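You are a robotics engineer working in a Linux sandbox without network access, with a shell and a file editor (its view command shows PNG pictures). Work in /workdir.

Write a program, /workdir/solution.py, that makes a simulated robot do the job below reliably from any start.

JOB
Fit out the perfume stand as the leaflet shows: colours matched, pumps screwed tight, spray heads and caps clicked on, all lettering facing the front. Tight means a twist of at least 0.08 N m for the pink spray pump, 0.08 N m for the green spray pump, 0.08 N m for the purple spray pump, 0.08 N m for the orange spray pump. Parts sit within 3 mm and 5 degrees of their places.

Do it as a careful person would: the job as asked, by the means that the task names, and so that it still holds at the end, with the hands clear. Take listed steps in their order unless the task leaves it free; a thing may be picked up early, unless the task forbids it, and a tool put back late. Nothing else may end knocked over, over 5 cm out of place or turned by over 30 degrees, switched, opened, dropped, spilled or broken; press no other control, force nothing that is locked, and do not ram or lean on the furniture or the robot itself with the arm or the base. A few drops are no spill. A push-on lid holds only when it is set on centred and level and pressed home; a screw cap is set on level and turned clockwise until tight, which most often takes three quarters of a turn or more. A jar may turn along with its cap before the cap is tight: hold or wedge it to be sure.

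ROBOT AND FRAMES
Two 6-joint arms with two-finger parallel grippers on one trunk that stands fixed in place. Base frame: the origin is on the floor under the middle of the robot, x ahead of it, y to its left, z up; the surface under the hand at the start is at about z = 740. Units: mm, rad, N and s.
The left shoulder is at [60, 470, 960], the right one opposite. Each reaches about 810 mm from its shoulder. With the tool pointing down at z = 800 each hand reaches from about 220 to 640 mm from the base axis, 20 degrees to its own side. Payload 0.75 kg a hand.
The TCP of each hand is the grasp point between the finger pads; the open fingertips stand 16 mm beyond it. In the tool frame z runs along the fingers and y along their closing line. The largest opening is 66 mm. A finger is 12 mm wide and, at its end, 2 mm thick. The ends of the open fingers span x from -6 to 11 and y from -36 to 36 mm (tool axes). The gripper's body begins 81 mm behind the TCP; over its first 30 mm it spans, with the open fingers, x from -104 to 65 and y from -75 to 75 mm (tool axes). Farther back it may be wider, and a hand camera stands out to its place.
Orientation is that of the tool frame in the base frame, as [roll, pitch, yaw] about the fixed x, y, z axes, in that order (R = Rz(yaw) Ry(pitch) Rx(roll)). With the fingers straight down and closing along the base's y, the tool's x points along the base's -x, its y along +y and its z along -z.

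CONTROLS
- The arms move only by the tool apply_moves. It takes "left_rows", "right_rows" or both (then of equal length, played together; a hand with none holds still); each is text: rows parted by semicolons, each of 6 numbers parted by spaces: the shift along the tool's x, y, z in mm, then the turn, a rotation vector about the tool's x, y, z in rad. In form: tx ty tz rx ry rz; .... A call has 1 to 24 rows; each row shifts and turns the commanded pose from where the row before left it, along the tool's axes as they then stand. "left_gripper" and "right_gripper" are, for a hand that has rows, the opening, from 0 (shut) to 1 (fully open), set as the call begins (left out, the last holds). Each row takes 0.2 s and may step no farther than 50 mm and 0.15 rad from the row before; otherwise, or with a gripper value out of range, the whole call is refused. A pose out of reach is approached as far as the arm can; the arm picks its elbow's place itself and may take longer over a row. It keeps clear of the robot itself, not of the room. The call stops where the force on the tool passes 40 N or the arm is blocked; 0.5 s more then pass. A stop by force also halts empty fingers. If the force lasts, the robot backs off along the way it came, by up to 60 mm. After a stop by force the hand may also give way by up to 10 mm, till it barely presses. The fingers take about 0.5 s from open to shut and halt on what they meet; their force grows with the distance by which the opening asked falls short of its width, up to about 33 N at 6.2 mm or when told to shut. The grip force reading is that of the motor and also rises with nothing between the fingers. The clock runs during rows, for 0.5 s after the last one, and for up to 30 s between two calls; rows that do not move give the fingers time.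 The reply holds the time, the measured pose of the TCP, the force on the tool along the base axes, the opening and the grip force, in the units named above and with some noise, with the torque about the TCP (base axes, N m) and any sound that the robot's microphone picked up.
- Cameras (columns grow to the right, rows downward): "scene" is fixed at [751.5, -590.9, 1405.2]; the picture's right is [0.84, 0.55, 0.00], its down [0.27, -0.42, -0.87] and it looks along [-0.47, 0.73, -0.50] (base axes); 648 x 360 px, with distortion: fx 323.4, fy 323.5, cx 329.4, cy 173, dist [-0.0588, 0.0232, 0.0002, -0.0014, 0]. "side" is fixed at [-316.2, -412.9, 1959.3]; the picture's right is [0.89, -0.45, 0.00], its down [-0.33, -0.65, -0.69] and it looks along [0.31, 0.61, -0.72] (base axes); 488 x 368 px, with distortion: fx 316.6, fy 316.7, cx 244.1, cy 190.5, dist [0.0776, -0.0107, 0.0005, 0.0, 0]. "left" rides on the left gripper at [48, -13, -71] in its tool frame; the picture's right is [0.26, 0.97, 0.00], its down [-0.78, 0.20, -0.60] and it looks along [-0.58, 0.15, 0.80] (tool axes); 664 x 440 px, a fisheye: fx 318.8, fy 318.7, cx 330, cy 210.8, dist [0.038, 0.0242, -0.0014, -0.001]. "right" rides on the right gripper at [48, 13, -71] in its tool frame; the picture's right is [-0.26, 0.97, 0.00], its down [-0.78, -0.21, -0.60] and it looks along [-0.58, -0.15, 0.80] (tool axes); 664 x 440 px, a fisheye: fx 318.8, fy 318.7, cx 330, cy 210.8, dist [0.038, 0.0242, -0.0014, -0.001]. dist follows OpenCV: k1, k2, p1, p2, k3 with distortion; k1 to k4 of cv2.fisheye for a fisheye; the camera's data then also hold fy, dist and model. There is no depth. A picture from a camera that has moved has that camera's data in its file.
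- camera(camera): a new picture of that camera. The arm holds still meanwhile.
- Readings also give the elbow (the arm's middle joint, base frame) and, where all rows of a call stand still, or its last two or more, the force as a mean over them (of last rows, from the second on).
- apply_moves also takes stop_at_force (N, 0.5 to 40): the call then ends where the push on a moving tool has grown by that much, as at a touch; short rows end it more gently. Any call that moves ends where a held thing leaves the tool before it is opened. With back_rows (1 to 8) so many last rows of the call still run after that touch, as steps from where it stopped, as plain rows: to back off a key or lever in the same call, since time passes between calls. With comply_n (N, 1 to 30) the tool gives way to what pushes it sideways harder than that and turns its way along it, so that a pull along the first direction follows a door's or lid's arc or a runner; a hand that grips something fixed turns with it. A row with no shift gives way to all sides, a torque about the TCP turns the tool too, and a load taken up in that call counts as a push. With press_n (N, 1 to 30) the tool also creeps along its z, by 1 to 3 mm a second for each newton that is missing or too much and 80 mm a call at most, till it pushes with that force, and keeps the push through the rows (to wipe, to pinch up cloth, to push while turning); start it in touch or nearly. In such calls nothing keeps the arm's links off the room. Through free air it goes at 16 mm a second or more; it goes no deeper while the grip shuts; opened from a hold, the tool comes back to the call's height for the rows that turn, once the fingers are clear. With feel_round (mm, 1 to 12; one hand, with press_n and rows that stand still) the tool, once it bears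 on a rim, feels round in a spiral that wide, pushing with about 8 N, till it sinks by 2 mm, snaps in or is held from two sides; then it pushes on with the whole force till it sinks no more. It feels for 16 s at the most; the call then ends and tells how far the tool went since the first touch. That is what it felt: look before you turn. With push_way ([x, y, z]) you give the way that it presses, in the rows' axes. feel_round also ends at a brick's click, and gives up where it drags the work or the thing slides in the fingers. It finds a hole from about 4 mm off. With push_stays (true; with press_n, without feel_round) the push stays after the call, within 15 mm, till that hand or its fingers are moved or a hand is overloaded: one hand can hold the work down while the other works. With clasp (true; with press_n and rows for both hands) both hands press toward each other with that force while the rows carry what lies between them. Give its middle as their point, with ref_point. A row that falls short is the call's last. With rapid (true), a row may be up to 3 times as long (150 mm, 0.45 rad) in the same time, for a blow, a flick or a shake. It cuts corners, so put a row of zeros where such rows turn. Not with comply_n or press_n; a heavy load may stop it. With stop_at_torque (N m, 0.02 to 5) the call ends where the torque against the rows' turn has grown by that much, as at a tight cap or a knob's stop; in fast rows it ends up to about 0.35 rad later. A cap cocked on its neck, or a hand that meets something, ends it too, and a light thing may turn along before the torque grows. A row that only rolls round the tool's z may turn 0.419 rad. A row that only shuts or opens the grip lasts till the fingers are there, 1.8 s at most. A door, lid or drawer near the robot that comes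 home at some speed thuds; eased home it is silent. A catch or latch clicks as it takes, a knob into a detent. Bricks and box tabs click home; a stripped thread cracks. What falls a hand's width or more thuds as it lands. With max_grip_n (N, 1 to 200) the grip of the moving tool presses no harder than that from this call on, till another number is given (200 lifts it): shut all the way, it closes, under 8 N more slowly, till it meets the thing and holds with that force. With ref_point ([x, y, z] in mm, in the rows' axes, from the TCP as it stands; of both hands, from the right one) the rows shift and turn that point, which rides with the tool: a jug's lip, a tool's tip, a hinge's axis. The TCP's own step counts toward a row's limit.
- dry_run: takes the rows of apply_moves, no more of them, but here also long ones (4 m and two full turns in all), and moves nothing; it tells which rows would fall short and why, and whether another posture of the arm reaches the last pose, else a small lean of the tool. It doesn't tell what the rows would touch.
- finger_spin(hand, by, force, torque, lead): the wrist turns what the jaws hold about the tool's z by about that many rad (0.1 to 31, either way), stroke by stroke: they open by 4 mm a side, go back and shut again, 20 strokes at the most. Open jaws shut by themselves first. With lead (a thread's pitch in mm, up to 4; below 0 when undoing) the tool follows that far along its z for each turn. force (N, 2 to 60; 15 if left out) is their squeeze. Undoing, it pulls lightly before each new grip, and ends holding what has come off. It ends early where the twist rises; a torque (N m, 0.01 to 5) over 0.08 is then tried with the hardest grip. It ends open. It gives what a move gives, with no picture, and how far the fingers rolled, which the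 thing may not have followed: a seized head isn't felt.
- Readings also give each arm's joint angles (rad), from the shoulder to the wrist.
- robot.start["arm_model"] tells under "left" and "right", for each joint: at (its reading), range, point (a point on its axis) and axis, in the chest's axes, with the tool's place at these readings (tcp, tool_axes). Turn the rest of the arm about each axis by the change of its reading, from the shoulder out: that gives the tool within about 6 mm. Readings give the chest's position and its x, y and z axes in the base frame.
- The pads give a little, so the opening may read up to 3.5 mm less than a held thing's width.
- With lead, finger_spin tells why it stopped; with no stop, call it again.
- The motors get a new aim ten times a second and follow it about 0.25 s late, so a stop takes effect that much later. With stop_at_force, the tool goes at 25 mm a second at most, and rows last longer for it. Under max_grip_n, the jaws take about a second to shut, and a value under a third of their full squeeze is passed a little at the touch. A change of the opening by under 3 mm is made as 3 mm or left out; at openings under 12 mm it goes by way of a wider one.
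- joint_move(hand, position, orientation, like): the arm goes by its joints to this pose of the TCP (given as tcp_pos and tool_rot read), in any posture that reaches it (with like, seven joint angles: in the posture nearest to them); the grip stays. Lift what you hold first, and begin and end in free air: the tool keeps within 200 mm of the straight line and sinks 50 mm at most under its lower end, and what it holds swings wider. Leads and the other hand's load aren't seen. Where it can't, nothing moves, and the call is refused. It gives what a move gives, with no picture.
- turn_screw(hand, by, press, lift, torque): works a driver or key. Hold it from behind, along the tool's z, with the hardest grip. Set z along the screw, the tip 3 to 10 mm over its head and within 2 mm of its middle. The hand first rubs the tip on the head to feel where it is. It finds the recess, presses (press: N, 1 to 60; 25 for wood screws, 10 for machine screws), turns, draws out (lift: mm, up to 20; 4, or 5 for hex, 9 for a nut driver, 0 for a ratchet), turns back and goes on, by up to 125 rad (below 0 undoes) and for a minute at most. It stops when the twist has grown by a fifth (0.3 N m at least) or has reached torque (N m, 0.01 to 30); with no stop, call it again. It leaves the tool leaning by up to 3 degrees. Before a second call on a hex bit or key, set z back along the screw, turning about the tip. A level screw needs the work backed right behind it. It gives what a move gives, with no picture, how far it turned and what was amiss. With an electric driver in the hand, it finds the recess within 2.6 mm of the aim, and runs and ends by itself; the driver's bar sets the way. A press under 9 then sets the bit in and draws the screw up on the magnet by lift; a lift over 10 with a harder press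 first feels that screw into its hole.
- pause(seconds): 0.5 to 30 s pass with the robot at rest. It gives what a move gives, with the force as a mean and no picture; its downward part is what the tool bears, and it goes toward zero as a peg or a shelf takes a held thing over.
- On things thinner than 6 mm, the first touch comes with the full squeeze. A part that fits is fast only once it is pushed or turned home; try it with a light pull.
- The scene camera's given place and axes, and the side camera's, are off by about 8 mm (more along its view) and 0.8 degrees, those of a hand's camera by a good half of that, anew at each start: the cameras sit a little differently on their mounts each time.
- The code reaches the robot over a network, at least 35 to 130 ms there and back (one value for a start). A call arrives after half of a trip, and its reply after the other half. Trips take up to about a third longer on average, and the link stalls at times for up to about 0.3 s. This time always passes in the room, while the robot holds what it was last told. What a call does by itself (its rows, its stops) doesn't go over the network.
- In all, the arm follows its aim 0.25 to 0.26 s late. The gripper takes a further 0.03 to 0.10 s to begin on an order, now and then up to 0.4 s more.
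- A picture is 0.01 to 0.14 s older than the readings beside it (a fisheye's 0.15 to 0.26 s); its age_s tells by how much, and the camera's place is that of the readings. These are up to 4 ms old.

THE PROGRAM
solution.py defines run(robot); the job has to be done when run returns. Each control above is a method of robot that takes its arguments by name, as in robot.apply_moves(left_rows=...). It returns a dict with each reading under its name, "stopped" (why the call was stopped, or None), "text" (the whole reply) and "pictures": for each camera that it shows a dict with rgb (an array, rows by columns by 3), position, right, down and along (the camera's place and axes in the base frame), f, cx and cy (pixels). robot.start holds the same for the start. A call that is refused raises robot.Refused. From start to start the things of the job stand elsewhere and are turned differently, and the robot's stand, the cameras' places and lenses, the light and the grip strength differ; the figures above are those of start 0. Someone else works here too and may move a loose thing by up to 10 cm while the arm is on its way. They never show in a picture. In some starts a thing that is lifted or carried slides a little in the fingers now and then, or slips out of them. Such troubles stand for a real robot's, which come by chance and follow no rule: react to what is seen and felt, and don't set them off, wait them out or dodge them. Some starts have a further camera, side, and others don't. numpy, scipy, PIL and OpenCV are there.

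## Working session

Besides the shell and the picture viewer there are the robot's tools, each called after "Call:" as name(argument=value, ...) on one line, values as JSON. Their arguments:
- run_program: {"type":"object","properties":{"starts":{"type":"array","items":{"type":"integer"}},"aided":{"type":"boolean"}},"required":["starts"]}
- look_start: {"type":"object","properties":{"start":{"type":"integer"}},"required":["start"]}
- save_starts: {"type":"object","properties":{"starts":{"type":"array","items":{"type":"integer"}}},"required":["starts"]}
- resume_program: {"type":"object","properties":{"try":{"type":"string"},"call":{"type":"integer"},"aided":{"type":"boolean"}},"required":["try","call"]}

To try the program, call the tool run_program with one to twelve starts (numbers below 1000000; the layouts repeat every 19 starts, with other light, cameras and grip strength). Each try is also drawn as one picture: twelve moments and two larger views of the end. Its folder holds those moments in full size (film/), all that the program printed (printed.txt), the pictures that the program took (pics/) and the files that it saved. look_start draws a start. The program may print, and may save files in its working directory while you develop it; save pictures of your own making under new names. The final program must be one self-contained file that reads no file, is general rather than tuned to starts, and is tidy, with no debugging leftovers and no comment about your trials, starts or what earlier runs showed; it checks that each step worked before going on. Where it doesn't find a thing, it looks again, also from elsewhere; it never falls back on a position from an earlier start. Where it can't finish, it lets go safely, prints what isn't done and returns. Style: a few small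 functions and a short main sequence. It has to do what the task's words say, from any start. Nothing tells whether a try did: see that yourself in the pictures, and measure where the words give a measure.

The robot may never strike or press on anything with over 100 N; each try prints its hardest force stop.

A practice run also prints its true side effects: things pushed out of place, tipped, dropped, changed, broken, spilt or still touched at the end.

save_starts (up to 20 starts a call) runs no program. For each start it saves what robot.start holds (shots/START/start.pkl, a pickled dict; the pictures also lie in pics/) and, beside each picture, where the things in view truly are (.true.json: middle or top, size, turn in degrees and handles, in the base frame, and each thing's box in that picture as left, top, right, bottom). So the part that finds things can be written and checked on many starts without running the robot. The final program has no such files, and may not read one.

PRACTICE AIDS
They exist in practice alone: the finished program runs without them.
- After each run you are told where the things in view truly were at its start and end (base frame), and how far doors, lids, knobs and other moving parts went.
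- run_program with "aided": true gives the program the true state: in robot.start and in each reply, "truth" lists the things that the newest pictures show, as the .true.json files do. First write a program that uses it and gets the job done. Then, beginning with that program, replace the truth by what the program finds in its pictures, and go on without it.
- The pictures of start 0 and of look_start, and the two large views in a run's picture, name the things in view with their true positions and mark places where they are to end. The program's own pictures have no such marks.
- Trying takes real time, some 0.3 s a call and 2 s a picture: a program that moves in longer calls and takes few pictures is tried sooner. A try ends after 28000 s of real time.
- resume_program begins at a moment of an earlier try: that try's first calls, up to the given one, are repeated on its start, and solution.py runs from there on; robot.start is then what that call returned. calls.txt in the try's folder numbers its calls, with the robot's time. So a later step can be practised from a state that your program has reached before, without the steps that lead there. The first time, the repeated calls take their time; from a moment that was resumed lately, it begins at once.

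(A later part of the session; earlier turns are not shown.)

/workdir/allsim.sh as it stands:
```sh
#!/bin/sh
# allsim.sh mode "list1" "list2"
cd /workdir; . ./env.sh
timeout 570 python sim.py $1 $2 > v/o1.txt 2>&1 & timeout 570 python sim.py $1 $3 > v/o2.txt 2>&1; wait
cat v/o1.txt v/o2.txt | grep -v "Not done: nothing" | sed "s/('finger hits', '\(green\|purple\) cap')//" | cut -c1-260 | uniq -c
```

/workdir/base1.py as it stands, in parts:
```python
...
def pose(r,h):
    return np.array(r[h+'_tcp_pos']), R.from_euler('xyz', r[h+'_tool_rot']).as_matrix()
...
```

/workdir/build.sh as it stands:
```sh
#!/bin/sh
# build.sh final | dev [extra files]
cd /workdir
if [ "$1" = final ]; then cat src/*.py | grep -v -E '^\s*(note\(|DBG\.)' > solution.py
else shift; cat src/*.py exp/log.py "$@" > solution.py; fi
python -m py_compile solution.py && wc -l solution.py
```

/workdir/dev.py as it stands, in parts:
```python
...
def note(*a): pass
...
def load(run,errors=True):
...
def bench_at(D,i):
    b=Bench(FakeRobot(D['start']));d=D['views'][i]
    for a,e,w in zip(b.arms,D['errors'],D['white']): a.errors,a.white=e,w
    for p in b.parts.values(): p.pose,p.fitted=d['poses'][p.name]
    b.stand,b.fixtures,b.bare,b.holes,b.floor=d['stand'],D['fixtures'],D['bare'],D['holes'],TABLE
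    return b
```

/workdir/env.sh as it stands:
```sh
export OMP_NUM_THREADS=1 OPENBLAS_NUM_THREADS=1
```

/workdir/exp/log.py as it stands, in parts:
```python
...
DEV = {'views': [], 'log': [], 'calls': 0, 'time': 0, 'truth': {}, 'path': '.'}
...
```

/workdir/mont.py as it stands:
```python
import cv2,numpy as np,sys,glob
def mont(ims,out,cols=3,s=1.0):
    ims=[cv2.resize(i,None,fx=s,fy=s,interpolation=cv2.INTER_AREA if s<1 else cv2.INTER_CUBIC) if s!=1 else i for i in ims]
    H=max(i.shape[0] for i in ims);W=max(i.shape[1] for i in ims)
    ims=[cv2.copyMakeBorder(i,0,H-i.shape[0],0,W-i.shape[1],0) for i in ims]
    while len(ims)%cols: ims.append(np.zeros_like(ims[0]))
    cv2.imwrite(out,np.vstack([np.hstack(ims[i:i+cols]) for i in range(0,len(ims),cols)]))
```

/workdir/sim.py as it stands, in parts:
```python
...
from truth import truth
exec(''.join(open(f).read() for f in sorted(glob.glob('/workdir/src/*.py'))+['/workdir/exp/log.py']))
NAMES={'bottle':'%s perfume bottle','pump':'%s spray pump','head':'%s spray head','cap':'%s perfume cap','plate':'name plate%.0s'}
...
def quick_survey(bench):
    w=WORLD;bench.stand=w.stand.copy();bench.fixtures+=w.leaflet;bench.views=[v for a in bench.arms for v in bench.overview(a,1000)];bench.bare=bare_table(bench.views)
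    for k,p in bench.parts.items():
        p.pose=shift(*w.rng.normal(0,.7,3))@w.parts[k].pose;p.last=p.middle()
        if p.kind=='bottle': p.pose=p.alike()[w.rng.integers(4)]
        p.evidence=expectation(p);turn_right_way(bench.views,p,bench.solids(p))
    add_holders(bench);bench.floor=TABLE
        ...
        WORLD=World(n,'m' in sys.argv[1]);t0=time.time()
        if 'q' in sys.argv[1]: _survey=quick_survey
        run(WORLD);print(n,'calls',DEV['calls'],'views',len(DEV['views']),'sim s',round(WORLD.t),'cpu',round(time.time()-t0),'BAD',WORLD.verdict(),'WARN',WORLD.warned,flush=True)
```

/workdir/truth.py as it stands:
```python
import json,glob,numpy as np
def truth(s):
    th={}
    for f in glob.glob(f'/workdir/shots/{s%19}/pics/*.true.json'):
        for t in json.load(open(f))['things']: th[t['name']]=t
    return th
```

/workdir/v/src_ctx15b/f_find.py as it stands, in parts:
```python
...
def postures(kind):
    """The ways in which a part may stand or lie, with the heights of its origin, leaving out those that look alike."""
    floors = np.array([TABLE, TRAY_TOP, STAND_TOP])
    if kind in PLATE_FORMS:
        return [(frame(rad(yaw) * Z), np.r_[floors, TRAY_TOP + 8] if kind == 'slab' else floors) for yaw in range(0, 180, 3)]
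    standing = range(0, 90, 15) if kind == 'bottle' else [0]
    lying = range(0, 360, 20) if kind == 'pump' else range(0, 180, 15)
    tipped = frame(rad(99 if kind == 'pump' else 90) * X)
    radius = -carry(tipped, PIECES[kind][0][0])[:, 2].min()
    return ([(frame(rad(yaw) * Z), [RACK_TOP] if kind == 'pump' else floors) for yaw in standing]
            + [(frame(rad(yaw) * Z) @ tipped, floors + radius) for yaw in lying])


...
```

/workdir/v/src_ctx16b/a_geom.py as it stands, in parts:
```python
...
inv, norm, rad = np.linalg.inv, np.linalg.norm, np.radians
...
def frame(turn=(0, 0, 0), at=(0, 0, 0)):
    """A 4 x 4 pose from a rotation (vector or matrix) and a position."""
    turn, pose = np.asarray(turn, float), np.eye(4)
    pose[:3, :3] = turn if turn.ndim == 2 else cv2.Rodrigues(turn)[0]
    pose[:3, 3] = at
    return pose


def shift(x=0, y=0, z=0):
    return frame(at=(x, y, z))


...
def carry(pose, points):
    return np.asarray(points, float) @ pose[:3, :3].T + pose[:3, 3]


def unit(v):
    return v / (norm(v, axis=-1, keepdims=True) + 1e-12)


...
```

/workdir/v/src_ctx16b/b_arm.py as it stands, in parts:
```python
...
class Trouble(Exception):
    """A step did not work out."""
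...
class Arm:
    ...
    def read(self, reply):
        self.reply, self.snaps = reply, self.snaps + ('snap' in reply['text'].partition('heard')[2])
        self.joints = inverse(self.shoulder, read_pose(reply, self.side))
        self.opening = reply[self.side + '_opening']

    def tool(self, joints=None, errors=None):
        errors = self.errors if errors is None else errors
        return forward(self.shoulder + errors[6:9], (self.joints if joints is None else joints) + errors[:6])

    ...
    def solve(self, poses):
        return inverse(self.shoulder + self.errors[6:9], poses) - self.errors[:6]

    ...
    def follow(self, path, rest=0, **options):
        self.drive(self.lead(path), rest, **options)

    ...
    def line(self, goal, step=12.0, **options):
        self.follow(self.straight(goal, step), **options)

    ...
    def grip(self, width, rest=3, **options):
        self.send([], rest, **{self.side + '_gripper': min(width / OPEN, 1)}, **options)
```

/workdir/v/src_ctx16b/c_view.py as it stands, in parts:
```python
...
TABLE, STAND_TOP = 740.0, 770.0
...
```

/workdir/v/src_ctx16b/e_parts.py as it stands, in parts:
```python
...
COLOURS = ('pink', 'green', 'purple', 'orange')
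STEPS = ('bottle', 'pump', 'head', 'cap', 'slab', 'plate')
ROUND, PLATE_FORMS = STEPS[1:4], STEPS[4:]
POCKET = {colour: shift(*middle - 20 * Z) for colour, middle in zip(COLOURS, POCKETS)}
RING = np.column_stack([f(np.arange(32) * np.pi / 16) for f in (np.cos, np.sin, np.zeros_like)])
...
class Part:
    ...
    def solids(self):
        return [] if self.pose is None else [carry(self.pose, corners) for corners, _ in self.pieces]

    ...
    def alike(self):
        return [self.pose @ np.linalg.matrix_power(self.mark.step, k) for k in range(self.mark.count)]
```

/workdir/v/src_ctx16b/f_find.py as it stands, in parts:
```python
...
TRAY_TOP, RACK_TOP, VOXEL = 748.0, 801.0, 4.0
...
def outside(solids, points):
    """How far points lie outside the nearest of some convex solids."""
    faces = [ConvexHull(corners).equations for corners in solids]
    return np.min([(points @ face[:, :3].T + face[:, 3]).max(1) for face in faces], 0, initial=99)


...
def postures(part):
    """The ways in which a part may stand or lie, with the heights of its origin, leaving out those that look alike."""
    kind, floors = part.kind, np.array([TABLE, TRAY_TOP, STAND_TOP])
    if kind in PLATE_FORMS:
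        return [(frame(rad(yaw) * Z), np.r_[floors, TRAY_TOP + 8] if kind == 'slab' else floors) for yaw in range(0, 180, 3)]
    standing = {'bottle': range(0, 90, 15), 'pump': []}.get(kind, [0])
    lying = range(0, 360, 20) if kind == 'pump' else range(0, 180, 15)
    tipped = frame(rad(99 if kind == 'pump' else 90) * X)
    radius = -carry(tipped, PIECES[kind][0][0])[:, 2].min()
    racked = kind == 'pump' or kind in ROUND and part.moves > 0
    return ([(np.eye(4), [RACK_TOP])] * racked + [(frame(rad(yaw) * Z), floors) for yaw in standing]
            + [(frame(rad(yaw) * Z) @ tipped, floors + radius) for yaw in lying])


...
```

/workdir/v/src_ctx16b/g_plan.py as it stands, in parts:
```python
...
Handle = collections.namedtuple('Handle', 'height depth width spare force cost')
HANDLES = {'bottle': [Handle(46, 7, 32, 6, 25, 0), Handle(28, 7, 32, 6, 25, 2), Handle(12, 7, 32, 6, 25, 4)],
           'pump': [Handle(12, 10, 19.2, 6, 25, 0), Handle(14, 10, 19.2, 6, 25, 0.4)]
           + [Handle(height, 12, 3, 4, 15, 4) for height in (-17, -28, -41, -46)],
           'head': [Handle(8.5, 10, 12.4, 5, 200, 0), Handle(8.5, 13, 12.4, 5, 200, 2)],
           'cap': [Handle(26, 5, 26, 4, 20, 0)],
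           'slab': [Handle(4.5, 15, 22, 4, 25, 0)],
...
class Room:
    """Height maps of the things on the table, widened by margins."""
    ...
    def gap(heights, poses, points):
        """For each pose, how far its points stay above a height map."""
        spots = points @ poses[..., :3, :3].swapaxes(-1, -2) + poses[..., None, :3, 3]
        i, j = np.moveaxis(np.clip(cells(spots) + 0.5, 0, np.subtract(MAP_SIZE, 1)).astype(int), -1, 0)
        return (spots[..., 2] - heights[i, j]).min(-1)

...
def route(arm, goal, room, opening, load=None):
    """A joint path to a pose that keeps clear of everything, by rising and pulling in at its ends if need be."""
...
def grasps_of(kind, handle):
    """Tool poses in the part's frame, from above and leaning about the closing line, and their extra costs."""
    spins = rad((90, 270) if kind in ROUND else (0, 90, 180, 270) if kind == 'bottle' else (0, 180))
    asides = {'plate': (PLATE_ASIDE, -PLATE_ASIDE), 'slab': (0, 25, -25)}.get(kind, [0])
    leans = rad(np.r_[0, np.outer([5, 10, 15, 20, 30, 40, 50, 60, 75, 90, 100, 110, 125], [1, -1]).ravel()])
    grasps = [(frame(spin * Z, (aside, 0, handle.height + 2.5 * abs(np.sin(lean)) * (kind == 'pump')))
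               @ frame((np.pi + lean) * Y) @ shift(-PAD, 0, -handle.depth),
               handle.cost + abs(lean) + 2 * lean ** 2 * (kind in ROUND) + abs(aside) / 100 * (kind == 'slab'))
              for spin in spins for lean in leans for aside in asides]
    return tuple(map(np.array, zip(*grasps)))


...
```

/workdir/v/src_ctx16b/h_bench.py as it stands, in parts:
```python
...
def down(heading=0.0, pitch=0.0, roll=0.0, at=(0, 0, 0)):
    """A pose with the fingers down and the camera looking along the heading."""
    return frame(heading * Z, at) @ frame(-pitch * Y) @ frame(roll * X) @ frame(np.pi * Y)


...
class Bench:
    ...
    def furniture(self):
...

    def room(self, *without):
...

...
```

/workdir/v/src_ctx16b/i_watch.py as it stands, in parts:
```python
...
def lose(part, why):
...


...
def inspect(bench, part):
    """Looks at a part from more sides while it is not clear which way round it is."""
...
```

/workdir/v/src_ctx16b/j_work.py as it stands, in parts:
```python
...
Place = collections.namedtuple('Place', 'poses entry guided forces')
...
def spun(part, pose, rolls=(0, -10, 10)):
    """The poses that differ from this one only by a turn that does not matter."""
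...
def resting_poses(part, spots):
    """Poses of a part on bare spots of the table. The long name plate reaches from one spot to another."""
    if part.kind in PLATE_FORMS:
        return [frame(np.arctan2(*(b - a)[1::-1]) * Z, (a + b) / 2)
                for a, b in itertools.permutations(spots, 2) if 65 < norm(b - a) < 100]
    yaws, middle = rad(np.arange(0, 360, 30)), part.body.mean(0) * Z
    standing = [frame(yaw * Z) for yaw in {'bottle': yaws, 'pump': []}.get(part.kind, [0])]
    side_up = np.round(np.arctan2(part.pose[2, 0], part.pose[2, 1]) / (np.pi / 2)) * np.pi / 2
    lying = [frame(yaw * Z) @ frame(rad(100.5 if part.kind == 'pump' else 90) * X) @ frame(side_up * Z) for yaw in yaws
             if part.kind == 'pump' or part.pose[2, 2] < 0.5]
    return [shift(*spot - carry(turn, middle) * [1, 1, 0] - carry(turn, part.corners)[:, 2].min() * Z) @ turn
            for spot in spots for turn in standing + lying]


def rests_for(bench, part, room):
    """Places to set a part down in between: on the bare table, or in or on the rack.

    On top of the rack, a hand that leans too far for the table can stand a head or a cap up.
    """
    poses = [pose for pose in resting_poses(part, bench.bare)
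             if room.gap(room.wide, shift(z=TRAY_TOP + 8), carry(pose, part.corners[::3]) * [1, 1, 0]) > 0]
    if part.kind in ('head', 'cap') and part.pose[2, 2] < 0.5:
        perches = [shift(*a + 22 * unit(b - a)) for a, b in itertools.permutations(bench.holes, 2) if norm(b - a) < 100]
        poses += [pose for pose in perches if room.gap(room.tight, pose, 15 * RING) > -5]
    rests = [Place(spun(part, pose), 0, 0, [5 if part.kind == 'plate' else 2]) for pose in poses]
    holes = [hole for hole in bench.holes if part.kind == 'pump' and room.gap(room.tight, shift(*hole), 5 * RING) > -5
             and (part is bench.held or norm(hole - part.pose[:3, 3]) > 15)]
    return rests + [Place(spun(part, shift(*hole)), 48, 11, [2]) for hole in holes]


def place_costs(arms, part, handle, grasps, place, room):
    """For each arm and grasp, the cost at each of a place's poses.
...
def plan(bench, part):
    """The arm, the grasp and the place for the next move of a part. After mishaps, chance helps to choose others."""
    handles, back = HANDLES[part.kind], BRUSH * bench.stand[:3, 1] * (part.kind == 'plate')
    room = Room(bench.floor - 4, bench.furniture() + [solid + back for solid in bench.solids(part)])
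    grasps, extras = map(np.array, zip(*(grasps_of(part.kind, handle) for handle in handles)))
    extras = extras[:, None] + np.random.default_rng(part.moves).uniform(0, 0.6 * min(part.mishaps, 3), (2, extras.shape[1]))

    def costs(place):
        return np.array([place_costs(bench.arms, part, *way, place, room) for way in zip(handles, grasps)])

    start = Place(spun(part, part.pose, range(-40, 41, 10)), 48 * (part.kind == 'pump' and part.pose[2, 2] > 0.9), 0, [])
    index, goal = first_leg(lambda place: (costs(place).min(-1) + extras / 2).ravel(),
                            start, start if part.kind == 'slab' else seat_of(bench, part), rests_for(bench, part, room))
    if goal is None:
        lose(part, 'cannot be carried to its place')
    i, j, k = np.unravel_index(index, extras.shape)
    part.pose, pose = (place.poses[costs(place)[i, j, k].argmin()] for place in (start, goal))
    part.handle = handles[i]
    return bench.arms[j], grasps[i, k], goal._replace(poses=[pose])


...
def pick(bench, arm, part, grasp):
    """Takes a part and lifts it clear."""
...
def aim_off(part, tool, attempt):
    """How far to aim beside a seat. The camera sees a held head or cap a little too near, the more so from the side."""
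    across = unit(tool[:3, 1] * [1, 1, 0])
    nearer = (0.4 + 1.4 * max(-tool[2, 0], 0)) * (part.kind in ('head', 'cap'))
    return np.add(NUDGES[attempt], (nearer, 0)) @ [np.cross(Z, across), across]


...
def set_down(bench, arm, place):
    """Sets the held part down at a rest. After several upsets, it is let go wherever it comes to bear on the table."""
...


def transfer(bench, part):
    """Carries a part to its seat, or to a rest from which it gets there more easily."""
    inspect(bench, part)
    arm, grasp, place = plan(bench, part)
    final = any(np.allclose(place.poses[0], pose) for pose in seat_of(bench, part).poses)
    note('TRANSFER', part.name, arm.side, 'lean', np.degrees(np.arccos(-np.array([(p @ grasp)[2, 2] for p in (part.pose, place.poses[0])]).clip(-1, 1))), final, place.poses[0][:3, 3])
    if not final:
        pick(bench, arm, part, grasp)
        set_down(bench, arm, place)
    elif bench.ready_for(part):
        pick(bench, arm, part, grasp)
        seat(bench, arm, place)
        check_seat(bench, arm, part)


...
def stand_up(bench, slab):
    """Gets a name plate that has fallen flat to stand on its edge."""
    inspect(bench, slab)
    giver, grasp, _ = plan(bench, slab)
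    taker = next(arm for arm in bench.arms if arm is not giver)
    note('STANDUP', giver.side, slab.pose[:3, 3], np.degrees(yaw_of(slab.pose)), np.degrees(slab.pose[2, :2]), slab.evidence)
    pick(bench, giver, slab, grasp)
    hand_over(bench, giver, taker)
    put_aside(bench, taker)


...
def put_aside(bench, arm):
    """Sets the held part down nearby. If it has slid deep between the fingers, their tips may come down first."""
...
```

```bash
cd /workdir && . ./env.sh && for n in 337 339 340 358 360 348 325; do echo == $n; grep -E -A0 "TRANSFER|locate|TROUBLE" runs/037_start$n/trace.txt | grep -B1 -A2 -E "TRANSFER .*(head|cap).*False" | grep -v "^--" | grep -E "False|locate (green head|.* cap)|TROUBLE" | cut -c1-130; done | head -70; cat > t105.py <<'E'
import pickle,glob,collections
C=collections.Counter();n=0
for f in sorted(glob.glob('runs/02[2-7]_*/trace.txt')+glob.glob('runs/03[1367]*/trace.txt')):
    n+=1;cur=None;L=open(f).read().split('\n')
    for i,l in enumerate(L):
        w=l.split()
        if len(w)>5 and w[3] in('TRANSFER','SCREW'): cur=(w[3],w[5])
        if 'TROUBLE' in l and 'left the tool' in l: C[cur]+=1
print(n,C)
E
python t105.py
```

```text
== 337
c604 t1020 v127 TRANSFER green head right lean [40.02 50.  ] False [ 535.94 -216.4   801.  ]
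c609 t1034 v129 locate green head [-0.32  0.85  0.02] [-0.01 -0.01 -0.25] 2.03
c778 t1272 v160 TRANSFER orange cap right lean [39.28 50.  ] False [ 536.07 -308.37  801.  ]
c782 t1281 v162 locate orange cap [ 1.18 -1.88  0.47] [ 0.53  0.21 -1.48] 2.09
== 339
c451 t748 v98 TRANSFER green head right lean [0.06 0.  ] False [ 362.9 -400.   746.2]
c455 t757 v100 locate green head [-0.46 -0.16  0.73] [ 0.1   0.17 -0.72] 2.08
c473 t785 v102 TRANSFER green head right lean [29.87 60.  ] False [ 396.86 -259.18  801.  ]
c477 t794 v104 locate green head [-0.97  2.03 -0.17] [-0.02  0.04 -0.4 ] 1.74
c623 t1001 v131 TRANSFER purple cap right lean [29.77 60.  ] False [ 396.86 -259.18  801.  ]
c628 t1013 v133 locate purple cap [-4.01 -1.16 -0.35] [-0.3   0.15 -2.57] 1.96
== 340
c477 t793 v100 TRANSFER green head right lean [0.27 0.  ] False [ 438.85 -353.55  746.2 ]
c482 t806 v102 locate green head [-0.13 -0.32 -0.43] [-0.05  0.15  0.27] 2.09
c502 t835 v104 TRANSFER green head right lean [30.58 60.  ] False [ 391.21 -114.82  801.  ]
c506 t843 v106 locate green head [-1.11 -1.24 -2.3 ] [-0.01 -0.01  1.09] 1.58
== 358
c453 t732 v99 TRANSFER green head right lean [0.03 0.  ] False [ 367.9 -420.   746.2]
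c457 t743 v101 locate green head [-0.13  0.66 -0.62] [0.11 0.16 2.26] 2.08
c473 t768 v102 TRANSFER green head right lean [30.39 60.  ] False [ 396.09 -259.35  801.  ]
c477 t775 v104 locate green head [-1.26  0.08 -0.32] [-0.01 -0.01 -1.01] 1.66
c621 t972 v131 TRANSFER purple cap right lean [30.14 60.  ] False [ 396.09 -259.35  801.  ]
c626 t984 v133 locate purple cap [-2.66 -0.93 -0.64] [-0.38  0.13 -2.59] 1.97
== 360
c513 t867 v112 TRANSFER green head right lean [0.07 0.  ] False [ 530.  -382.1  746.2]
c517 t875 v114 locate green head [ 0.59 -0.54  0.32] [0.04 0.05 2.78] 1.67
c532 t897 v115 TRANSFER green head right lean [30.5 60. ] False [ 441.49 -350.87  801.  ]
c537 t911 v117 locate green head [-0.   -0.6  -0.39] [ 0.04  0.01 -0.84] 1.63
c709 t1150 v149 TRANSFER orange cap right lean [39.69 50.  ] False [ 441.49 -350.87  801.  ]
c714 t1160 v151 locate orange cap [-0.34  4.13 -0.14] [ 0.12  0.02 -2.26] 2.08
== 348
c835 t1303 v175 TRANSFER orange cap right lean [0.1 0. ] False [ 515.  -330.3  753.1]
c839 t1311 v177 locate orange cap [-2.16 -1.24 -1.7 ] [ 0.18 -0.29 -0.74] 2.02
c855 t1336 v178 TRANSFER orange cap right lean [40.2 50. ] False [ 421.52 -311.93  801.  ]
c860 t1347 v180 locate orange cap [-0.23  0.62  0.17] [0.07 0.04 0.2 ] 2.09
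== 325
c747 t1239 v150 TRANSFER orange head right lean [0.01 0.  ] False [285.   0. 740.]
c860 t1399 v171 TRANSFER purple cap right lean [20.13 20.  ] False [295.15  22.94 753.1 ]
c864 t1407 v173 locate purple cap [-2.57  0.68  0.77] [ 0.14 -0.13 -1.07] 1.92
c904 t1485 v183 TRANSFER purple cap left lean [39.75 50.  ] False [415.  85. 740.]
c909 t1498 v185 locate purple cap [-1.6  -0.68  0.24] [-0.02  0.01 -0.89] 1.17
c955 t1571 v192 TRANSFER orange cap right lean [0.03 0.  ] False [285.   0. 740.]
c960 t1584 v194 locate orange cap [-0.58  0.41 -0.39] [-0.02  0.03 -0.58] 1.51
115 Counter({('SCREW', 'pump'): 21, ('TRANSFER', 'bottle'): 11, ('TRANSFER', 'cap'): 2, ('TRANSFER', 'plate'): 2, ('TRANSFER', 'pump'): 1})
```

```bash
cd /workdir && . ./env.sh && python - <<'E'
def sub(p,old,new):
    s=open(p).read(); assert s.count(old)==1,(p,old); open(p,'w').write(s.replace(old,new))
sub('src/e_parts.py',"ROUND, PLATE_FORMS = STEPS[1:4], STEPS[4:]","ROUND, CLICKING, PLATE_FORMS = STEPS[1:4], STEPS[2:4], STEPS[4:]")
sub('src/j_work.py',"(part.kind in ('head', 'cap'))","(part.kind in CLICKING)")
sub('src/g_plan.py','''    leans = rad(np.r_[0, np.outer([5, 10, 15, 20, 30, 40, 50, 60, 75, 90, 100, 110, 125], [1, -1]).ravel()])
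''','''    leans = [5, 10, 15, 20, 30, 40, 50, 60, 75, 90, 100, 110, 125] + [140, 150, 165, 175] * (kind in CLICKING)
''')
sub('src/g_plan.py',"for spin in spins for lean in leans for aside in asides]","for spin in spins for lean in rad(np.r_[0, np.outer(leans, [1, -1]).ravel()]) for aside in asides]")
sub('src/j_work.py','''    standing = [frame(yaw * Z) for yaw in {'bottle': yaws, 'pump': []}.get(part.kind, [0])]
''','''    standing = [frame(yaw * Z) for yaw in {'bottle': yaws, 'pump': []}.get(part.kind, [0])]
    standing += [frame(np.pi * X)] if part.pose[2, 2] < -0.5 else []
''')
sub('src/j_work.py','''    On top of the rack, a hand that leans too far for the table can stand a head or a cap up.
    """
''','''    On top of the rack, a hand can lean far enough to stand a head or a cap up, or to lay it down if it is upside down.
    """
''')
sub('src/j_work.py','''    if part.kind in ('head', 'cap') and part.pose[2, 2] < 0.5:
        perches = [shift(*a + 22 * unit(b - a)) for a, b in itertools.permutations(bench.holes, 2) if norm(b - a) < 100]
        poses += [pose for pose in perches if room.gap(room.tight, pose, 15 * RING) > -5]
''','''    if part.kind in CLICKING and part.pose[2, 2] < 0.5:
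        perches = [a + 22 * unit(b - a) for a, b in itertools.permutations(bench.holes, 2) if norm(b - a) < 100]
        poses += [pose for pose in resting_poses(part, perches)
                  if pose[2, 2] > part.pose[2, 2] + 0.5 and room.gap(room.tight, pose, part.corners) > -5]
''')
sub('src/f_find.py','''    racked = kind == 'pump' or kind in ROUND and part.moves > 0
    return ([(np.eye(4), [RACK_TOP])] * racked + [(frame(rad(yaw) * Z), floors) for yaw in standing]
            + [(frame(rad(yaw) * Z) @ tipped, floors + radius) for yaw in lying])
''','''    levels = [floors] + [np.array([RACK_TOP])] * (kind in CLICKING and part.moves > 0)
    return ([(frame(rad(yaw) * Z), [RACK_TOP] if kind == 'pump' else level) for yaw in standing for level in levels]
            + [(frame(rad(yaw) * Z) @ tipped, level + radius) for yaw in lying for level in levels])
''')
sub('src/f_find.py',"    standing = {'bottle': range(0, 90, 15), 'pump': []}.get(kind, [0])\n","    standing = range(0, 90, 15) if kind == 'bottle' else [0]\n")
sub('src/j_work.py','''    """The arm, the grasp and the place for the next move of a part. After mishaps, chance helps to choose others."""
''','''    """The arm, the grasp and the place for the next move of a part, or None. After mishaps, chance helps to choose others."""
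''')
sub('src/j_work.py','''    if goal is None:
        lose(part, 'cannot be carried to its place')
''','''    if goal is None:
        return None
''')
sub('src/j_work.py','''def transfer(bench, part):
    """Carries a part to its seat, or to a rest from which it gets there more easily."""
    inspect(bench, part)
    arm, grasp, place = plan(bench, part)
''','''def next_move(bench, part):
    """Plans a part's next move. Where there is none, a loose neighbour is set aside and the part is looked for anew."""
    inspect(bench, part)
    move = plan(bench, part)
    if move:
        return move
    gaps = {other: outside(other.solids(), carry(part.pose, part.body)).min() for other in bench.parts.values()
            if other is not part and other.kind in ('bottle', *CLICKING) and other.pose is not None and not other.fitted}
    for other in sorted(gaps, key=gaps.get):
        move = gaps[other] < 35 and plan(bench, other)
        if move:
            note('ASIDE', other.name, gaps[other])
            pick(bench, move[0], other, move[1])
            put_aside(bench, move[0])
            break
    lose(part, 'cannot be carried to its place')


def transfer(bench, part):
    """Carries a part to its seat, or to a rest from which it gets there more easily."""
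    arm, grasp, place = next_move(bench, part)
''')
sub('src/j_work.py','''    inspect(bench, slab)
    giver, grasp, _ = plan(bench, slab)
''','''    giver, grasp, _ = next_move(bench, slab)
''')
E
cat > t104.py <<'E'
from dev import *
for run in ('329','344','359'):
    D=pickle.load(open(f'runs/037_start{run}/dev.pkl','rb'))
    L=[x for x in D['log'] if x[0]!='DBG']
    ids=[x for x in L if x[3][0]=='identify' and x[3][1]=='green head' and x[3][2] is not None]
    tr=[x for x in L if x[3][0]=='TROUBLE' and 'carried' in x[3][1]]
    for t in (tr[1],tr[-1]):
        vi=t[2]-1
        b=bench_at(D,vi); part=b.parts['head','green']
        o,ax=[x for x in ids if x[0]<=t[0]][-1][3][2]
        if part.pose is None: part.pose=frame(unit(np.cross(Z,ax))*np.arccos(ax[2]),o)
        print(run,vi,part.pose[:3,3],part.pose[:3,2],D['views'][vi]['truth']['green spray head']['centre'])
        part.mishaps=1
        if run=='344':
            print({o.name:outside(o.solids(), carry(part.pose, part.body)).min().round() for o in b.parts.values() if not o.fitted and o.pose is not None}, bool(plan(b,part)), bool(plan(b,b.parts['cap','green'])))
            b.parts['cap','green'].pose=shift(300,-50,740)
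        for k in range(5):
            t0=time.time();part.moves+=1;m=plan(b,part)
            if not m: print('   none');break
            arm,grasp,place=m
            print('  ',arm.side,np.degrees(np.arccos(-np.array([(p @ grasp)[2, 2] for p in (part.pose, place.poses[0])]).clip(-1, 1))),place.poses[0][:3,3],place.poses[0][:3,2].round(2),part.handle.depth,round(time.time()-t0,1))
            part.pose=place.poses[0]
            if place.entry: break
E
timeout 500 python t104.py
```

```text
329 125 [ 228.14 -140.51  754.9 ] [-0. -0. -1.] [233.0, -140.0, 747.0]
   none
329 150 [ 228.07 -140.75  754.74] [ 0. -0. -1.] [233.0, -140.0, 747.0]
   none
344 153 [ 440.86 -171.22  754.18] [0.18 0.98 0.  ] [445.0, -162.0, 754.0]
{'green head': np.float64(-0.0), 'pink cap': np.float64(50.0), 'green cap': np.float64(9.0), 'purple cap': np.float64(99.0), 'orange cap': np.float64(6.0), 'gold plate': np.float64(99.0)} False True
   right [20.12 20.  ] [ 337.1 -130.   746.2] [-1.  0.  0.] 13 4.0
   right [30. 60.] [ 536.34 -257.17  801.  ] [0. 0. 1.] 13 4.0
   right [20.   19.99] [481.66  23.99 828.49] [0. 0. 1.] 10 0.2
344 173 [ 440.56 -171.25  755.48] [0.21 0.98 0.  ] [445.0, -162.0, 754.0]
{'green head': np.float64(-0.0), 'pink cap': np.float64(50.0), 'green cap': np.float64(9.0), 'purple cap': np.float64(99.0), 'orange cap': np.float64(7.0), 'gold plate': np.float64(99.0)} False True
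   right [20.03 20.  ] [ 337.1 -130.   746.2] [-1.  0.  0.] 13 4.2
   right [30. 60.] [ 536.34 -257.17  801.  ] [0. 0. 1.] 13 4.4
   right [20.   19.99] [481.66  23.99 828.49] [0. 0. 1.] 10 0.2
359 150 [305.37 -52.29 756.08] [-0. -0. -1.] [304.0, -53.0, 747.0]
   none
359 175 [305.35 -52.2  755.82] [ 0.  0. -1.] [304.0, -53.0, 747.0]
   none
```

```bash
cd /workdir && . ./env.sh && cat > t106.py <<'E'
from dev import *
leans=np.r_[0, np.outer([5, 10, 15, 20, 30, 40, 50, 60, 75, 90, 100, 110, 125,140,150,165,175], [1, -1]).ravel()];N=len(leans)
for run,vi in (('329',150),('359',175)):
    D=pickle.load(open(f'runs/037_start{run}/dev.pkl','rb'))
    L=[x for x in D['log'] if x[0]!='DBG']
    o,ax=[x for x in L if x[3][0]=='identify' and x[3][1]=='green head' and x[3][2] is not None][-1][3][2]
    b=bench_at(D,vi); part=b.parts['head','green'];part.pose=frame(np.pi*X,o)
    part.mishaps=1
    handles=HANDLES['head']; room=Room(b.floor-4,b.furniture()+b.solids(part))
    grasps,extras=map(np.array,zip(*(grasps_of(part.kind,h) for h in handles)))
    def costs(place): return (np.array([place_costs(b.arms,part,*way,place,room) for way in zip(handles,grasps)]).min(-1))
    start=Place(spun(part,part.pose,range(-40,41,10)),0,0,[])
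    def show(n,c):
        for h in (0,1): 
            d=c[h].min(0); print('  ',n,h,' '.join('%s%+d:%.0f'%('ab'[k//N],leans[k%N],d[k]) for k in range(2*N) if d[k]<99 and k<N))
    show('here',costs(start))
    R=rests_for(b,part,room)
    for name,f in (('table lying',lambda p:abs(p[2,2])<.5 and p[2,3]<780),('rack lying',lambda p:abs(p[2,2])<.5 and p[2,3]>780),('rack up',lambda p:p[2,2]>.5 and p[2,3]>780),('table down',lambda p:p[2,2]<-.5)):
        S=[costs(r) for r in R if f(r.poses[0])]
        if S: show(name,np.min(S,0))
        else: print(name,'none')
E
timeout 500 python t106.py; grep -n "def fingers" -A8 src/*.py
```

```text
   here 0 
   here 1 a-150:3 a+165:1 a-165:3 a+175:1 a-175:2
   table lying 0 a+90:0
   table lying 1 a+60:1 a+75:1 a+90:0 a+100:0 a+110:1 a+125:1
   rack lying 0 a+150:2
   rack lying 1 a+60:1 a+75:1 a+90:0 a+100:0 a+110:1 a+125:1 a+140:2 a+150:2
   rack up 0 a+0:0 a+5:0 a-5:0 a+10:0 a-10:0 a+15:1 a-15:1 a+20:1 a-20:1 a+30:1 a+40:1 a+50:2 a+60:2
   rack up 1 a+0:0 a+5:0 a-5:0 a+10:0 a-10:0 a+15:1 a-15:1 a+20:1 a-20:1 a+30:1 a-30:1 a+40:1 a-40:2 a+50:2 a-50:2 a+60:2 a-60:3
   table down 0 
   table down 1 a-140:4 a-150:1 a+165:1 a-165:1 a+175:0 a-175:0
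   here 0 
   here 1 a+165:12 a+175:2
   table lying 0 a+90:0
   table lying 1 a+60:1 a+75:1 a+90:0 a+100:0 a+110:1 a+125:1
   rack lying 0 a+150:2
   rack lying 1 a+60:1 a+75:1 a+90:0 a+100:0 a+110:1 a+125:1 a+140:2 a+150:2
   rack up 0 a+0:0 a+5:0 a-5:0 a+10:0 a-10:0 a+15:1 a-15:1 a+20:1 a-20:1 a+30:1 a+40:2 a+50:2 a+60:2
   rack up 1 a+0:0 a+5:0 a-5:0 a+10:0 a-10:0 a+15:1 a-15:1 a+20:1 a-20:1 a+30:1 a-30:1 a+40:2 a-40:2 a+50:2 a-50:2 a+60:2 a-60:3
   table down 0 
   table down 1 a-140:4 a-150:1 a+165:1 a-165:1 a+175:0 a-175:0
src/c_view.py:11:def fingers(opening):
src/c_view.py-12-    """The corners of both fingers' cross sections, from the tip back, in the tool frame."""
src/c_view.py-13-    return (FINGER + opening / 2 * Y) * np.array([[1, 1, 1], [1, -1, 1]])[:, None, None]
src/c_view.py-14-
src/c_view.py-15-
src/c_view.py-16-def sample(image, pixels):
src/c_view.py-17-    flat = pixels.reshape(-1, pixels.shape[-2], 2).astype(np.float32)
src/c_view.py-18-    out = cv2.remap(image, flat[..., 0], flat[..., 1], cv2.INTER_LINEAR)
src/c_view.py-19-    return out.reshape(pixels.shape[:-1] + image.shape[2:])
```

```bash
cd /workdir && . ./env.sh && python - <<'E'
def sub(p,old,new):
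    s=open(p).read(); assert s.count(old)==1,(p,old); open(p,'w').write(s.replace(old,new))
sub('src/g_plan.py',"Handle(8.5, 13, 12.4, 5, 200, 2)],","Handle(8.5, 13, 12.4, 5, 200, 2), Handle(7, 13, 12.4, 5, 200, 3)],")
E
sed -i "s/part.handle.depth,round/part.handle[:2],round/; s/for t in (tr\[1\],tr\[-1\])/for t in (tr[-1],)/" t104.py; timeout 500 python t104.py; cat > t107.py <<'E'
from dev import *
# upside-down caps and heads at random table spots
D=pickle.load(open('runs/037_start339/dev.pkl','rb'))
vi=88;rng=np.random.default_rng(0)
for kind in ('cap','head'):
  for k in range(6):
    b=bench_at(D,vi); part=b.parts[kind,'green'];spot=b.bare[rng.integers(len(b.bare))]
    part.pose=frame(np.pi*X,spot+Z*part.corners[:,2].max());part.mishaps=1;out=[]
    for k in range(6):
        part.moves+=1;m=plan(b,part)
        if not m: out.append('none');break
        arm,grasp,place=m
        out.append('%s%s z%.0f up%.0f'%(arm.side[0],np.degrees(np.arccos(-np.array([(p @ grasp)[2, 2] for p in (part.pose, place.poses[0])]).clip(-1, 1))).round(),place.poses[0][2,3],place.poses[0][2,2]))
        part.pose=place.poses[0]
        if place.entry: break
    print(kind,spot,' | '.join(out),flush=True)
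E
timeout 500 python t107.py
```

```text
329 150 [ 228.07 -140.75  754.74] [ 0. -0. -1.] [233.0, -140.0, 747.0]
   right [30. 60.] [ 424.84 -359.54  807.2 ] [-0.87  0.5   0.  ] (7, 13) 7.3
   right [60.   29.99] [356.   -29.8  827.97] [0. 0. 1.] (8.5, 13) 0.3
344 173 [ 440.56 -171.25  755.48] [0.21 0.98 0.  ] [445.0, -162.0, 754.0]
{'green head': np.float64(-0.0), 'pink cap': np.float64(50.0), 'green cap': np.float64(9.0), 'purple cap': np.float64(99.0), 'orange cap': np.float64(7.0), 'gold plate': np.float64(99.0)} False True
   right [10.03 10.  ] [ 538.55 -378.85  746.2 ] [-0.5  -0.87  0.  ] (7, 13) 6.5
   right [30. 60.] [ 536.34 -257.17  801.  ] [0. 0. 1.] (8.5, 13) 6.4
   right [20.   19.99] [481.66  23.99 828.49] [0. 0. 1.] (8.5, 10) 0.3
359 175 [305.35 -52.2  755.82] [ 0.  0. -1.] [304.0, -53.0, 747.0]
   right [15.01 15.  ] [ 615.  -355.   754.2] [ 0. -0. -1.] (7, 13) 7.7
   right [40. 50.] [ 397.61 -208.76  807.2 ] [-0.87  0.5   0.  ] (7, 13) 7.8
   right [60.   29.95] [335.51 110.19 828.02] [0. 0. 1.] (8.5, 13) 0.3
cap [ 670. -390.  740.] r[40. 50.] z814 up0 | r[60. 30.] z811 up1
cap [ 470. -200.  740.] r[30. 60.] z814 up0 | r[60. 30.] z811 up1
cap [285. 115. 740.] r[30. 60.] z814 up0 | r[60. 30.] z811 up1
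cap [430. -45. 740.] r[40. 50.] z814 up0 | r[60. 30.] z811 up1
cap [255.  55. 740.] l[40. 40.] z779 up-1 | r[40. 50.] z814 up0 | r[60. 30.] z811 up1
cap [445.   0. 740.] r[40. 50.] z814 up0 | r[60. 30.] z811 up1
head [480. -15. 740.] r[40. 50.] z807 up0 | r[60. 30.] z829 up1
head [405.   0. 740.] r[40. 50.] z807 up0 | r[60. 30.] z829 up1
head [385. -40. 740.] r[40. 50.] z807 up0 | r[60. 30.] z829 up1
head [225. 375. 740.] l[30. 30.] z754 up-1 | r[40. 50.] z807 up0 | r[60. 30.] z829 up1
head [ 470. -200.  740.] r[40. 50.] z807 up0 | r[60. 30.] z829 up1
head [ 370. -400.  740.] r[40. 50.] z807 up0 | r[60. 30.] z829 up1
```

```bash
cd /workdir && . ./env.sh && grep -l "cannot be carried" runs/0[23]*/printed.txt | tr '\n' ' '; python - <<'E'
def sub(p,old,new):
    s=open(p).read(); assert s.count(old)==1,(p,old); open(p,'w').write(s.replace(old,new))
sub('sim.py',"        if 'q' in sys.argv[1]: _survey=quick_survey\n","""        if 'q' in sys.argv[1]: _survey=quick_survey
        if 'u' in sys.argv[1]:
            P=WORLD.parts;h=P['head','green'];h.pose=h.pose@h.mark.step;c=P['cap','pink'].pose
            P['head','pink'].pose=frame(np.pi/2*X,(c[0,3]-27,c[1,3]+7,754.2))
""")
E
./allsim.sh qu "4" "12"; for n in 4 12; do grep -E "TRANSFER .* head|TROUBLE|SIM|ASIDE" v/sim$n/trace.txt | cut -c1-130; done
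```

```text
runs/020_start66/printed.txt runs/020_start67/printed.txt runs/022_start106/printed.txt runs/024_start160/printed.txt runs/028_start196/printed.txt runs/037_start329/printed.txt runs/037_start344/printed.txt runs/037_start359/printed.txt       1 the pink head cannot be carried to its place
      7 too many indices for array: array is 1-dimensional, but 2 were indexed
      1 Not done: pink head, pink cap
      1 4 calls 604 views 115 sim s 824 cpu 61 BAD [('pink head', array([335.5, -60. , -73.5])), ('pink cap', array([436.4, 114.7, -69.8]))] WARN {}
      1 the pink head cannot be carried to its place
      7 too many indices for array: array is 1-dimensional, but 2 were indexed
      1 Not done: pink head, pink cap
      1 12 calls 648 views 119 sim s 891 cpu 71 BAD [('pink head', array([364.8,  32.9, -73.5])), ('pink cap', array([373.6, -49.4, -69.9]))] WARN {}
c346 t481 v71 ASIDE pink cap 8.66
c365 t507 v74 TROUBLE the pink head cannot be carried to its place 
c368 t511 v74 TROUBLE too many indices for array: array is 1-dimensional, but 2 were indexed Traceback (most recent call last):
c374 t522 v75 TRANSFER green head right lean [30. 60.] False [ 369.33 -365.22  807.2 ]
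c394 t551 v78 TRANSFER green head right lean [60.19 29.96] True [331.04 -45.45 827.42]
c420 t589 v83 TRANSFER purple head right lean [5.   5.04] True [ 331.04 -102.65  827.43]
c444 t619 v88 TRANSFER orange head right lean [0.   0.04] True [ 331.02 -159.5   827.47]
c468 t649 v93 TROUBLE too many indices for array: array is 1-dimensional, but 2 were indexed Traceback (most recent call last):
c471 t653 v93 TROUBLE too many indices for array: array is 1-dimensional, but 2 were indexed Traceback (most recent call last):
c474 t656 v93 TROUBLE too many indices for array: array is 1-dimensional, but 2 were indexed Traceback (most recent call last):
c477 t659 v93 TROUBLE too many indices for array: array is 1-dimensional, but 2 were indexed Traceback (most recent call last):
c480 t662 v93 TROUBLE too many indices for array: array is 1-dimensional, but 2 were indexed Traceback (most recent call last):
c483 t665 v93 TROUBLE too many indices for array: array is 1-dimensional, but 2 were indexed Traceback (most recent call last):
c599 t814 v114 !!SIM finger hits green cap -1.67
c391 t554 v75 ASIDE pink cap 8.56
c411 t583 v78 TROUBLE the pink head cannot be carried to its place 
c414 t587 v78 TROUBLE too many indices for array: array is 1-dimensional, but 2 were indexed Traceback (most recent call last):
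c420 t599 v79 TRANSFER green head right lean [40. 50.] False [ 489.98 -302.56  807.2 ]
c440 t627 v82 TRANSFER green head right lean [59.7  29.94] True [425.17 -17.66 827.43]
c466 t664 v87 TRANSFER purple head right lean [0.   0.04] True [412.35 -73.27 827.43]
c490 t694 v92 TRANSFER orange head right lean [0.   0.04] True [ 399.51 -128.75  827.46]
c514 t722 v97 TROUBLE too many indices for array: array is 1-dimensional, but 2 were indexed Traceback (most recent call last):
c517 t726 v97 TROUBLE too many indices for array: array is 1-dimensional, but 2 were indexed Traceback (most recent call last):
c520 t729 v97 TROUBLE too many indices for array: array is 1-dimensional, but 2 were indexed Traceback (most recent call last):
c523 t732 v97 TROUBLE too many indices for array: array is 1-dimensional, but 2 were indexed Traceback (most recent call last):
c526 t735 v97 TROUBLE too many indices for array: array is 1-dimensional, but 2 were indexed Traceback (most recent call last):
c529 t738 v97 TROUBLE too many indices for array: array is 1-dimensional, but 2 were indexed Traceback (most recent call last):
c645 t882 v118 !!SIM finger hits green cap -6.76
```

```bash
cd /workdir && . ./env.sh && grep -A14 -m1 "too many" v/sim4/trace.txt | tail -6 | cut -c1-160; sed -i 's/p.last=p.middle()/p.last=p.pose/' sim.py; ./allsim.sh qu "4" "12"; for n in 4 12; do grep -E "TRANSFER pink (head|cap)|TROUBLE|SIM|ASIDE" v/sim$n/trace.txt | cut -c1-130; done
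```

```text
c378 t526 v77 locate green head [0.68 1.03 0.5 ] [ 0.    0.   -1.26] 2.09
c380 t529 v77 lead [-1.7  -0.77 17.3 ]
c381 t530 v77 glide [ 6.89  2.65 -7.78] [ 0.08 -0.2  -0.13]
c382 t531 v77 glide [-0.19  1.2  -7.96] [-0.14 -0.45 -0.35]
c382 t531 v77    sim grasp green head [ 0.37 -0.33  3.79]
c383 t533 v77 grip 11.80 0
      1 the pink head cannot be carried to its place
      1 4 calls 686 views 137 sim s 951 cpu 81 BAD [] WARN set()
      1 the pink head cannot be carried to its place
      1 12 calls 734 views 141 sim s 1020 cpu 95 BAD [] WARN set()
c346 t481 v71 ASIDE pink cap 8.66
c365 t507 v74 TROUBLE the pink head cannot be carried to its place 
c381 t536 v80 TRANSFER pink head right lean [0.16 0.  ] False [406.45 -83.85 746.2 ]
c401 t565 v83 TRANSFER pink head right lean [29.72 60.  ] False [ 374.4  -312.38  801.  ]
c421 t593 v86 TRANSFER pink head right lean [0.68 0.04] True [331.03  11.57 827.61]
c541 t758 v110 TRANSFER pink cap right lean [0.45 0.04] True [331.03  11.57 809.79]
c391 t554 v75 ASIDE pink cap 8.56
c411 t583 v78 TROUBLE the pink head cannot be carried to its place 
c427 t613 v84 TRANSFER pink head right lean [0.08 0.  ] False [312.1  -0.  746.2]
c448 t643 v87 TRANSFER pink head right lean [29.73 60.  ] False [ 490.21 -264.68  801.  ]
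c468 t672 v90 TRANSFER pink head right lean [19.29 19.98] True [437.96  37.82 827.67]
c590 t833 v114 TRANSFER pink cap right lean [20.04 19.95] True [437.95  37.85 809.84]
```

```bash
cd /workdir && . ./env.sh && cat > exp/mishaps.py <<'E'

LIMIT = 2100
HOOK = {}
_pick, _transfer, _seat_of, _mark_shows = pick, transfer, seat_of, mark_shows
def hook(bench):
    if not HOOK:
        rng = np.random.default_rng(int(abs(DEV['stand'][0, 3]) * 1000))
        mode = rng.choice(['head', 'head', 'cap', 'dropcap'])
        HOOK.update(rng=rng, drops=[COLOURS[rng.integers(4)] + ' bottle'] + ['green cap'] * int(mode == 'dropcap'), flip='green ' + mode, on=None)
        note('HOOK', HOOK['drops'], HOOK['flip'])
    return HOOK
def pick(bench, arm, part, grasp):
    _pick(bench, arm, part, grasp)
    h = hook(bench); rng = h['rng']
    if part.name in h['drops']:
        h['drops'].remove(part.name)
        goals = [shift(z=70) @ p @ inv(bench.hold) for p in seat_of(bench, part).poses]
        try:
            path = route(arm, min(goals, key=lambda g: abs(arm.solve(g) - arm.joints).max()), bench.room(), arm.opening, bench.load())
            arm.follow(path[:int(rng.integers(1, min(len(path), 9) + 1))])
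        except NoWay: pass
        try: arm.line(shift(z=3) @ arm.tool() @ frame(rng.choice([-0.2, 0.2]) * X))
        except NoWay: pass
        arm.grip(45)
        note('DROP', part.name, (arm.tool() @ bench.hold)[:3, 3])
        raise Trouble('dropped')
def mark_shows(view, part, pose):
    return _mark_shows(view, part, pose @ part.mark.step if HOOK.get('on') is part else pose)
def seat_of(bench, part):
    return HOOK['goal'] if HOOK.get('on') is part else _seat_of(bench, part)
def transfer(bench, part):
    h = hook(bench)
    if part.name != h['flip']: return _transfer(bench, part)
    h['flip'] = None
    aim = np.array([400, -80, TABLE]) + h['rng'].uniform(-90, 90, 3) * [1, 1, 0]
    rests = [r for r in rests_for(bench, part, bench.room(part)) if r.poses[0][2, 2] > 0.9 and r.poses[0][2, 3] < 760]
    h['goal'] = min(rests, key=lambda r: norm(r.poses[0][:3, 3] - aim)); h['on'] = part
    try:
        part.pose, part.evidence = part.alike()[1], np.array([3., 0])
        for _ in range(4):
            arm, grasp, place = next_move(bench, part)
            note('FLIP', part.name, arm.side, np.degrees(np.arccos(-np.array([(p @ grasp)[2, 2] for p in (part.pose, place.poses[0])]).clip(-1, 1))), place.poses[0][:3, 3], place.poses[0][2, 2])
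            pick(bench, arm, part, grasp); set_down(bench, arm, place)
            if part.pose[2, 2] > 0.9 and part.pose[2, 3] < 760: break
    finally:
        h['on'] = None
        if bench.held is None: part.pose = None
    raise Trouble('flipped')
E
sed -i "s#+\['/workdir/exp/log.py'\]#+['/workdir/exp/log.py']+os.environ.get('HOOKS','').split()#" sim.py; HOOKS=/workdir/exp/mishaps.py ./allsim.sh q "4 9" "12 3"; for n in 4 9 12 3; do grep -E "HOOK|FLIP|DROP|TRANSFER green (head|cap)|TROUBLE|ASIDE" v/sim$n/trace.txt | cut -c1-130; done
```

```text
      1 dropped
      1 flipped
      1 4 calls 699 views 140 sim s 989 cpu 82 BAD [] WARN {('fell', 'purple bottle')}
      1 9 calls 710 views 132 sim s 1034 cpu 78 BAD [] WARN set()
      1 dropped
      1 the fingers did not close well on the green cap
      1 12 calls 674 views 136 sim s 941 cpu 67 BAD [] WARN {, ('fell', 'green bottle')}
      1 3 calls 624 views 121 sim s 868 cpu 59 BAD [] WARN set()
c27 t39 v12 HOOK (purple bottle) green head
c105 t147 v29 DROP purple bottle [367.77 -14.08 828.64]
c105 t147 v29 TROUBLE dropped 
c403 t579 v84 FLIP green head right [30. 60.] [ 369.33 -365.22  807.2 ] 0.00
c423 t611 v87 FLIP green head right [60.18 30.  ] [ 450. -140.  740.] 1.00
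c444 t644 v90 TROUBLE flipped 
c458 t667 v95 TRANSFER green head right lean [40. 50.] False [ 376.14 -350.19  807.2 ]
c479 t697 v98 TRANSFER green head right lean [59.4  29.96] True [331.03 -45.49 827.43]
c581 t830 v118 TRANSFER green cap right lean [0.   0.01] True [331.06 -45.43 809.56]
c464 t686 v87 TRANSFER green head left lean [30.   29.94] True [489.84  82.72 827.47]
c590 t860 v110 TRANSFER green cap right lean [40.   39.95] True [489.79  82.69 809.8 ]
c26 t38 v12 HOOK (green bottle) green cap
c94 t144 v25 DROP green bottle [430.64 219.58 779.14]
c94 t144 v25 TROUBLE dropped 
c434 t621 v87 TRANSFER green head right lean [5.   4.94] True [425.13 -17.71 827.47]
c534 t745 v107 FLIP green cap right [40. 50.] [ 480.18 -247.62  814.1 ] 0.00
c544 t763 v109 TROUBLE the fingers did not close well on the green cap 
c558 t789 v114 TRANSFER green cap right lean [5.02 4.98] True [425.17 -17.68 809.53]
c405 t578 v79 TRANSFER green head right lean [0.   0.04] True [344.32  12.98 827.36]
c506 t707 v99 TRANSFER green cap right lean [0.   0.02] True [344.26  12.99 809.57]
```

```bash
cd /workdir && . ./env.sh && ./build.sh final && python lint.py && cp solution.py v/final_ctx16c.py && cp -r src v/src_ctx16c && ./build.sh dev exp/mishaps.py
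```

```text
1969 solution.py
undefined set()
unused {'run', '_', '__init__'}
attrs never read set()
long outlines 26
long measure_hold 25
max line 130 over 130: 0
[]
2110 solution.py
```

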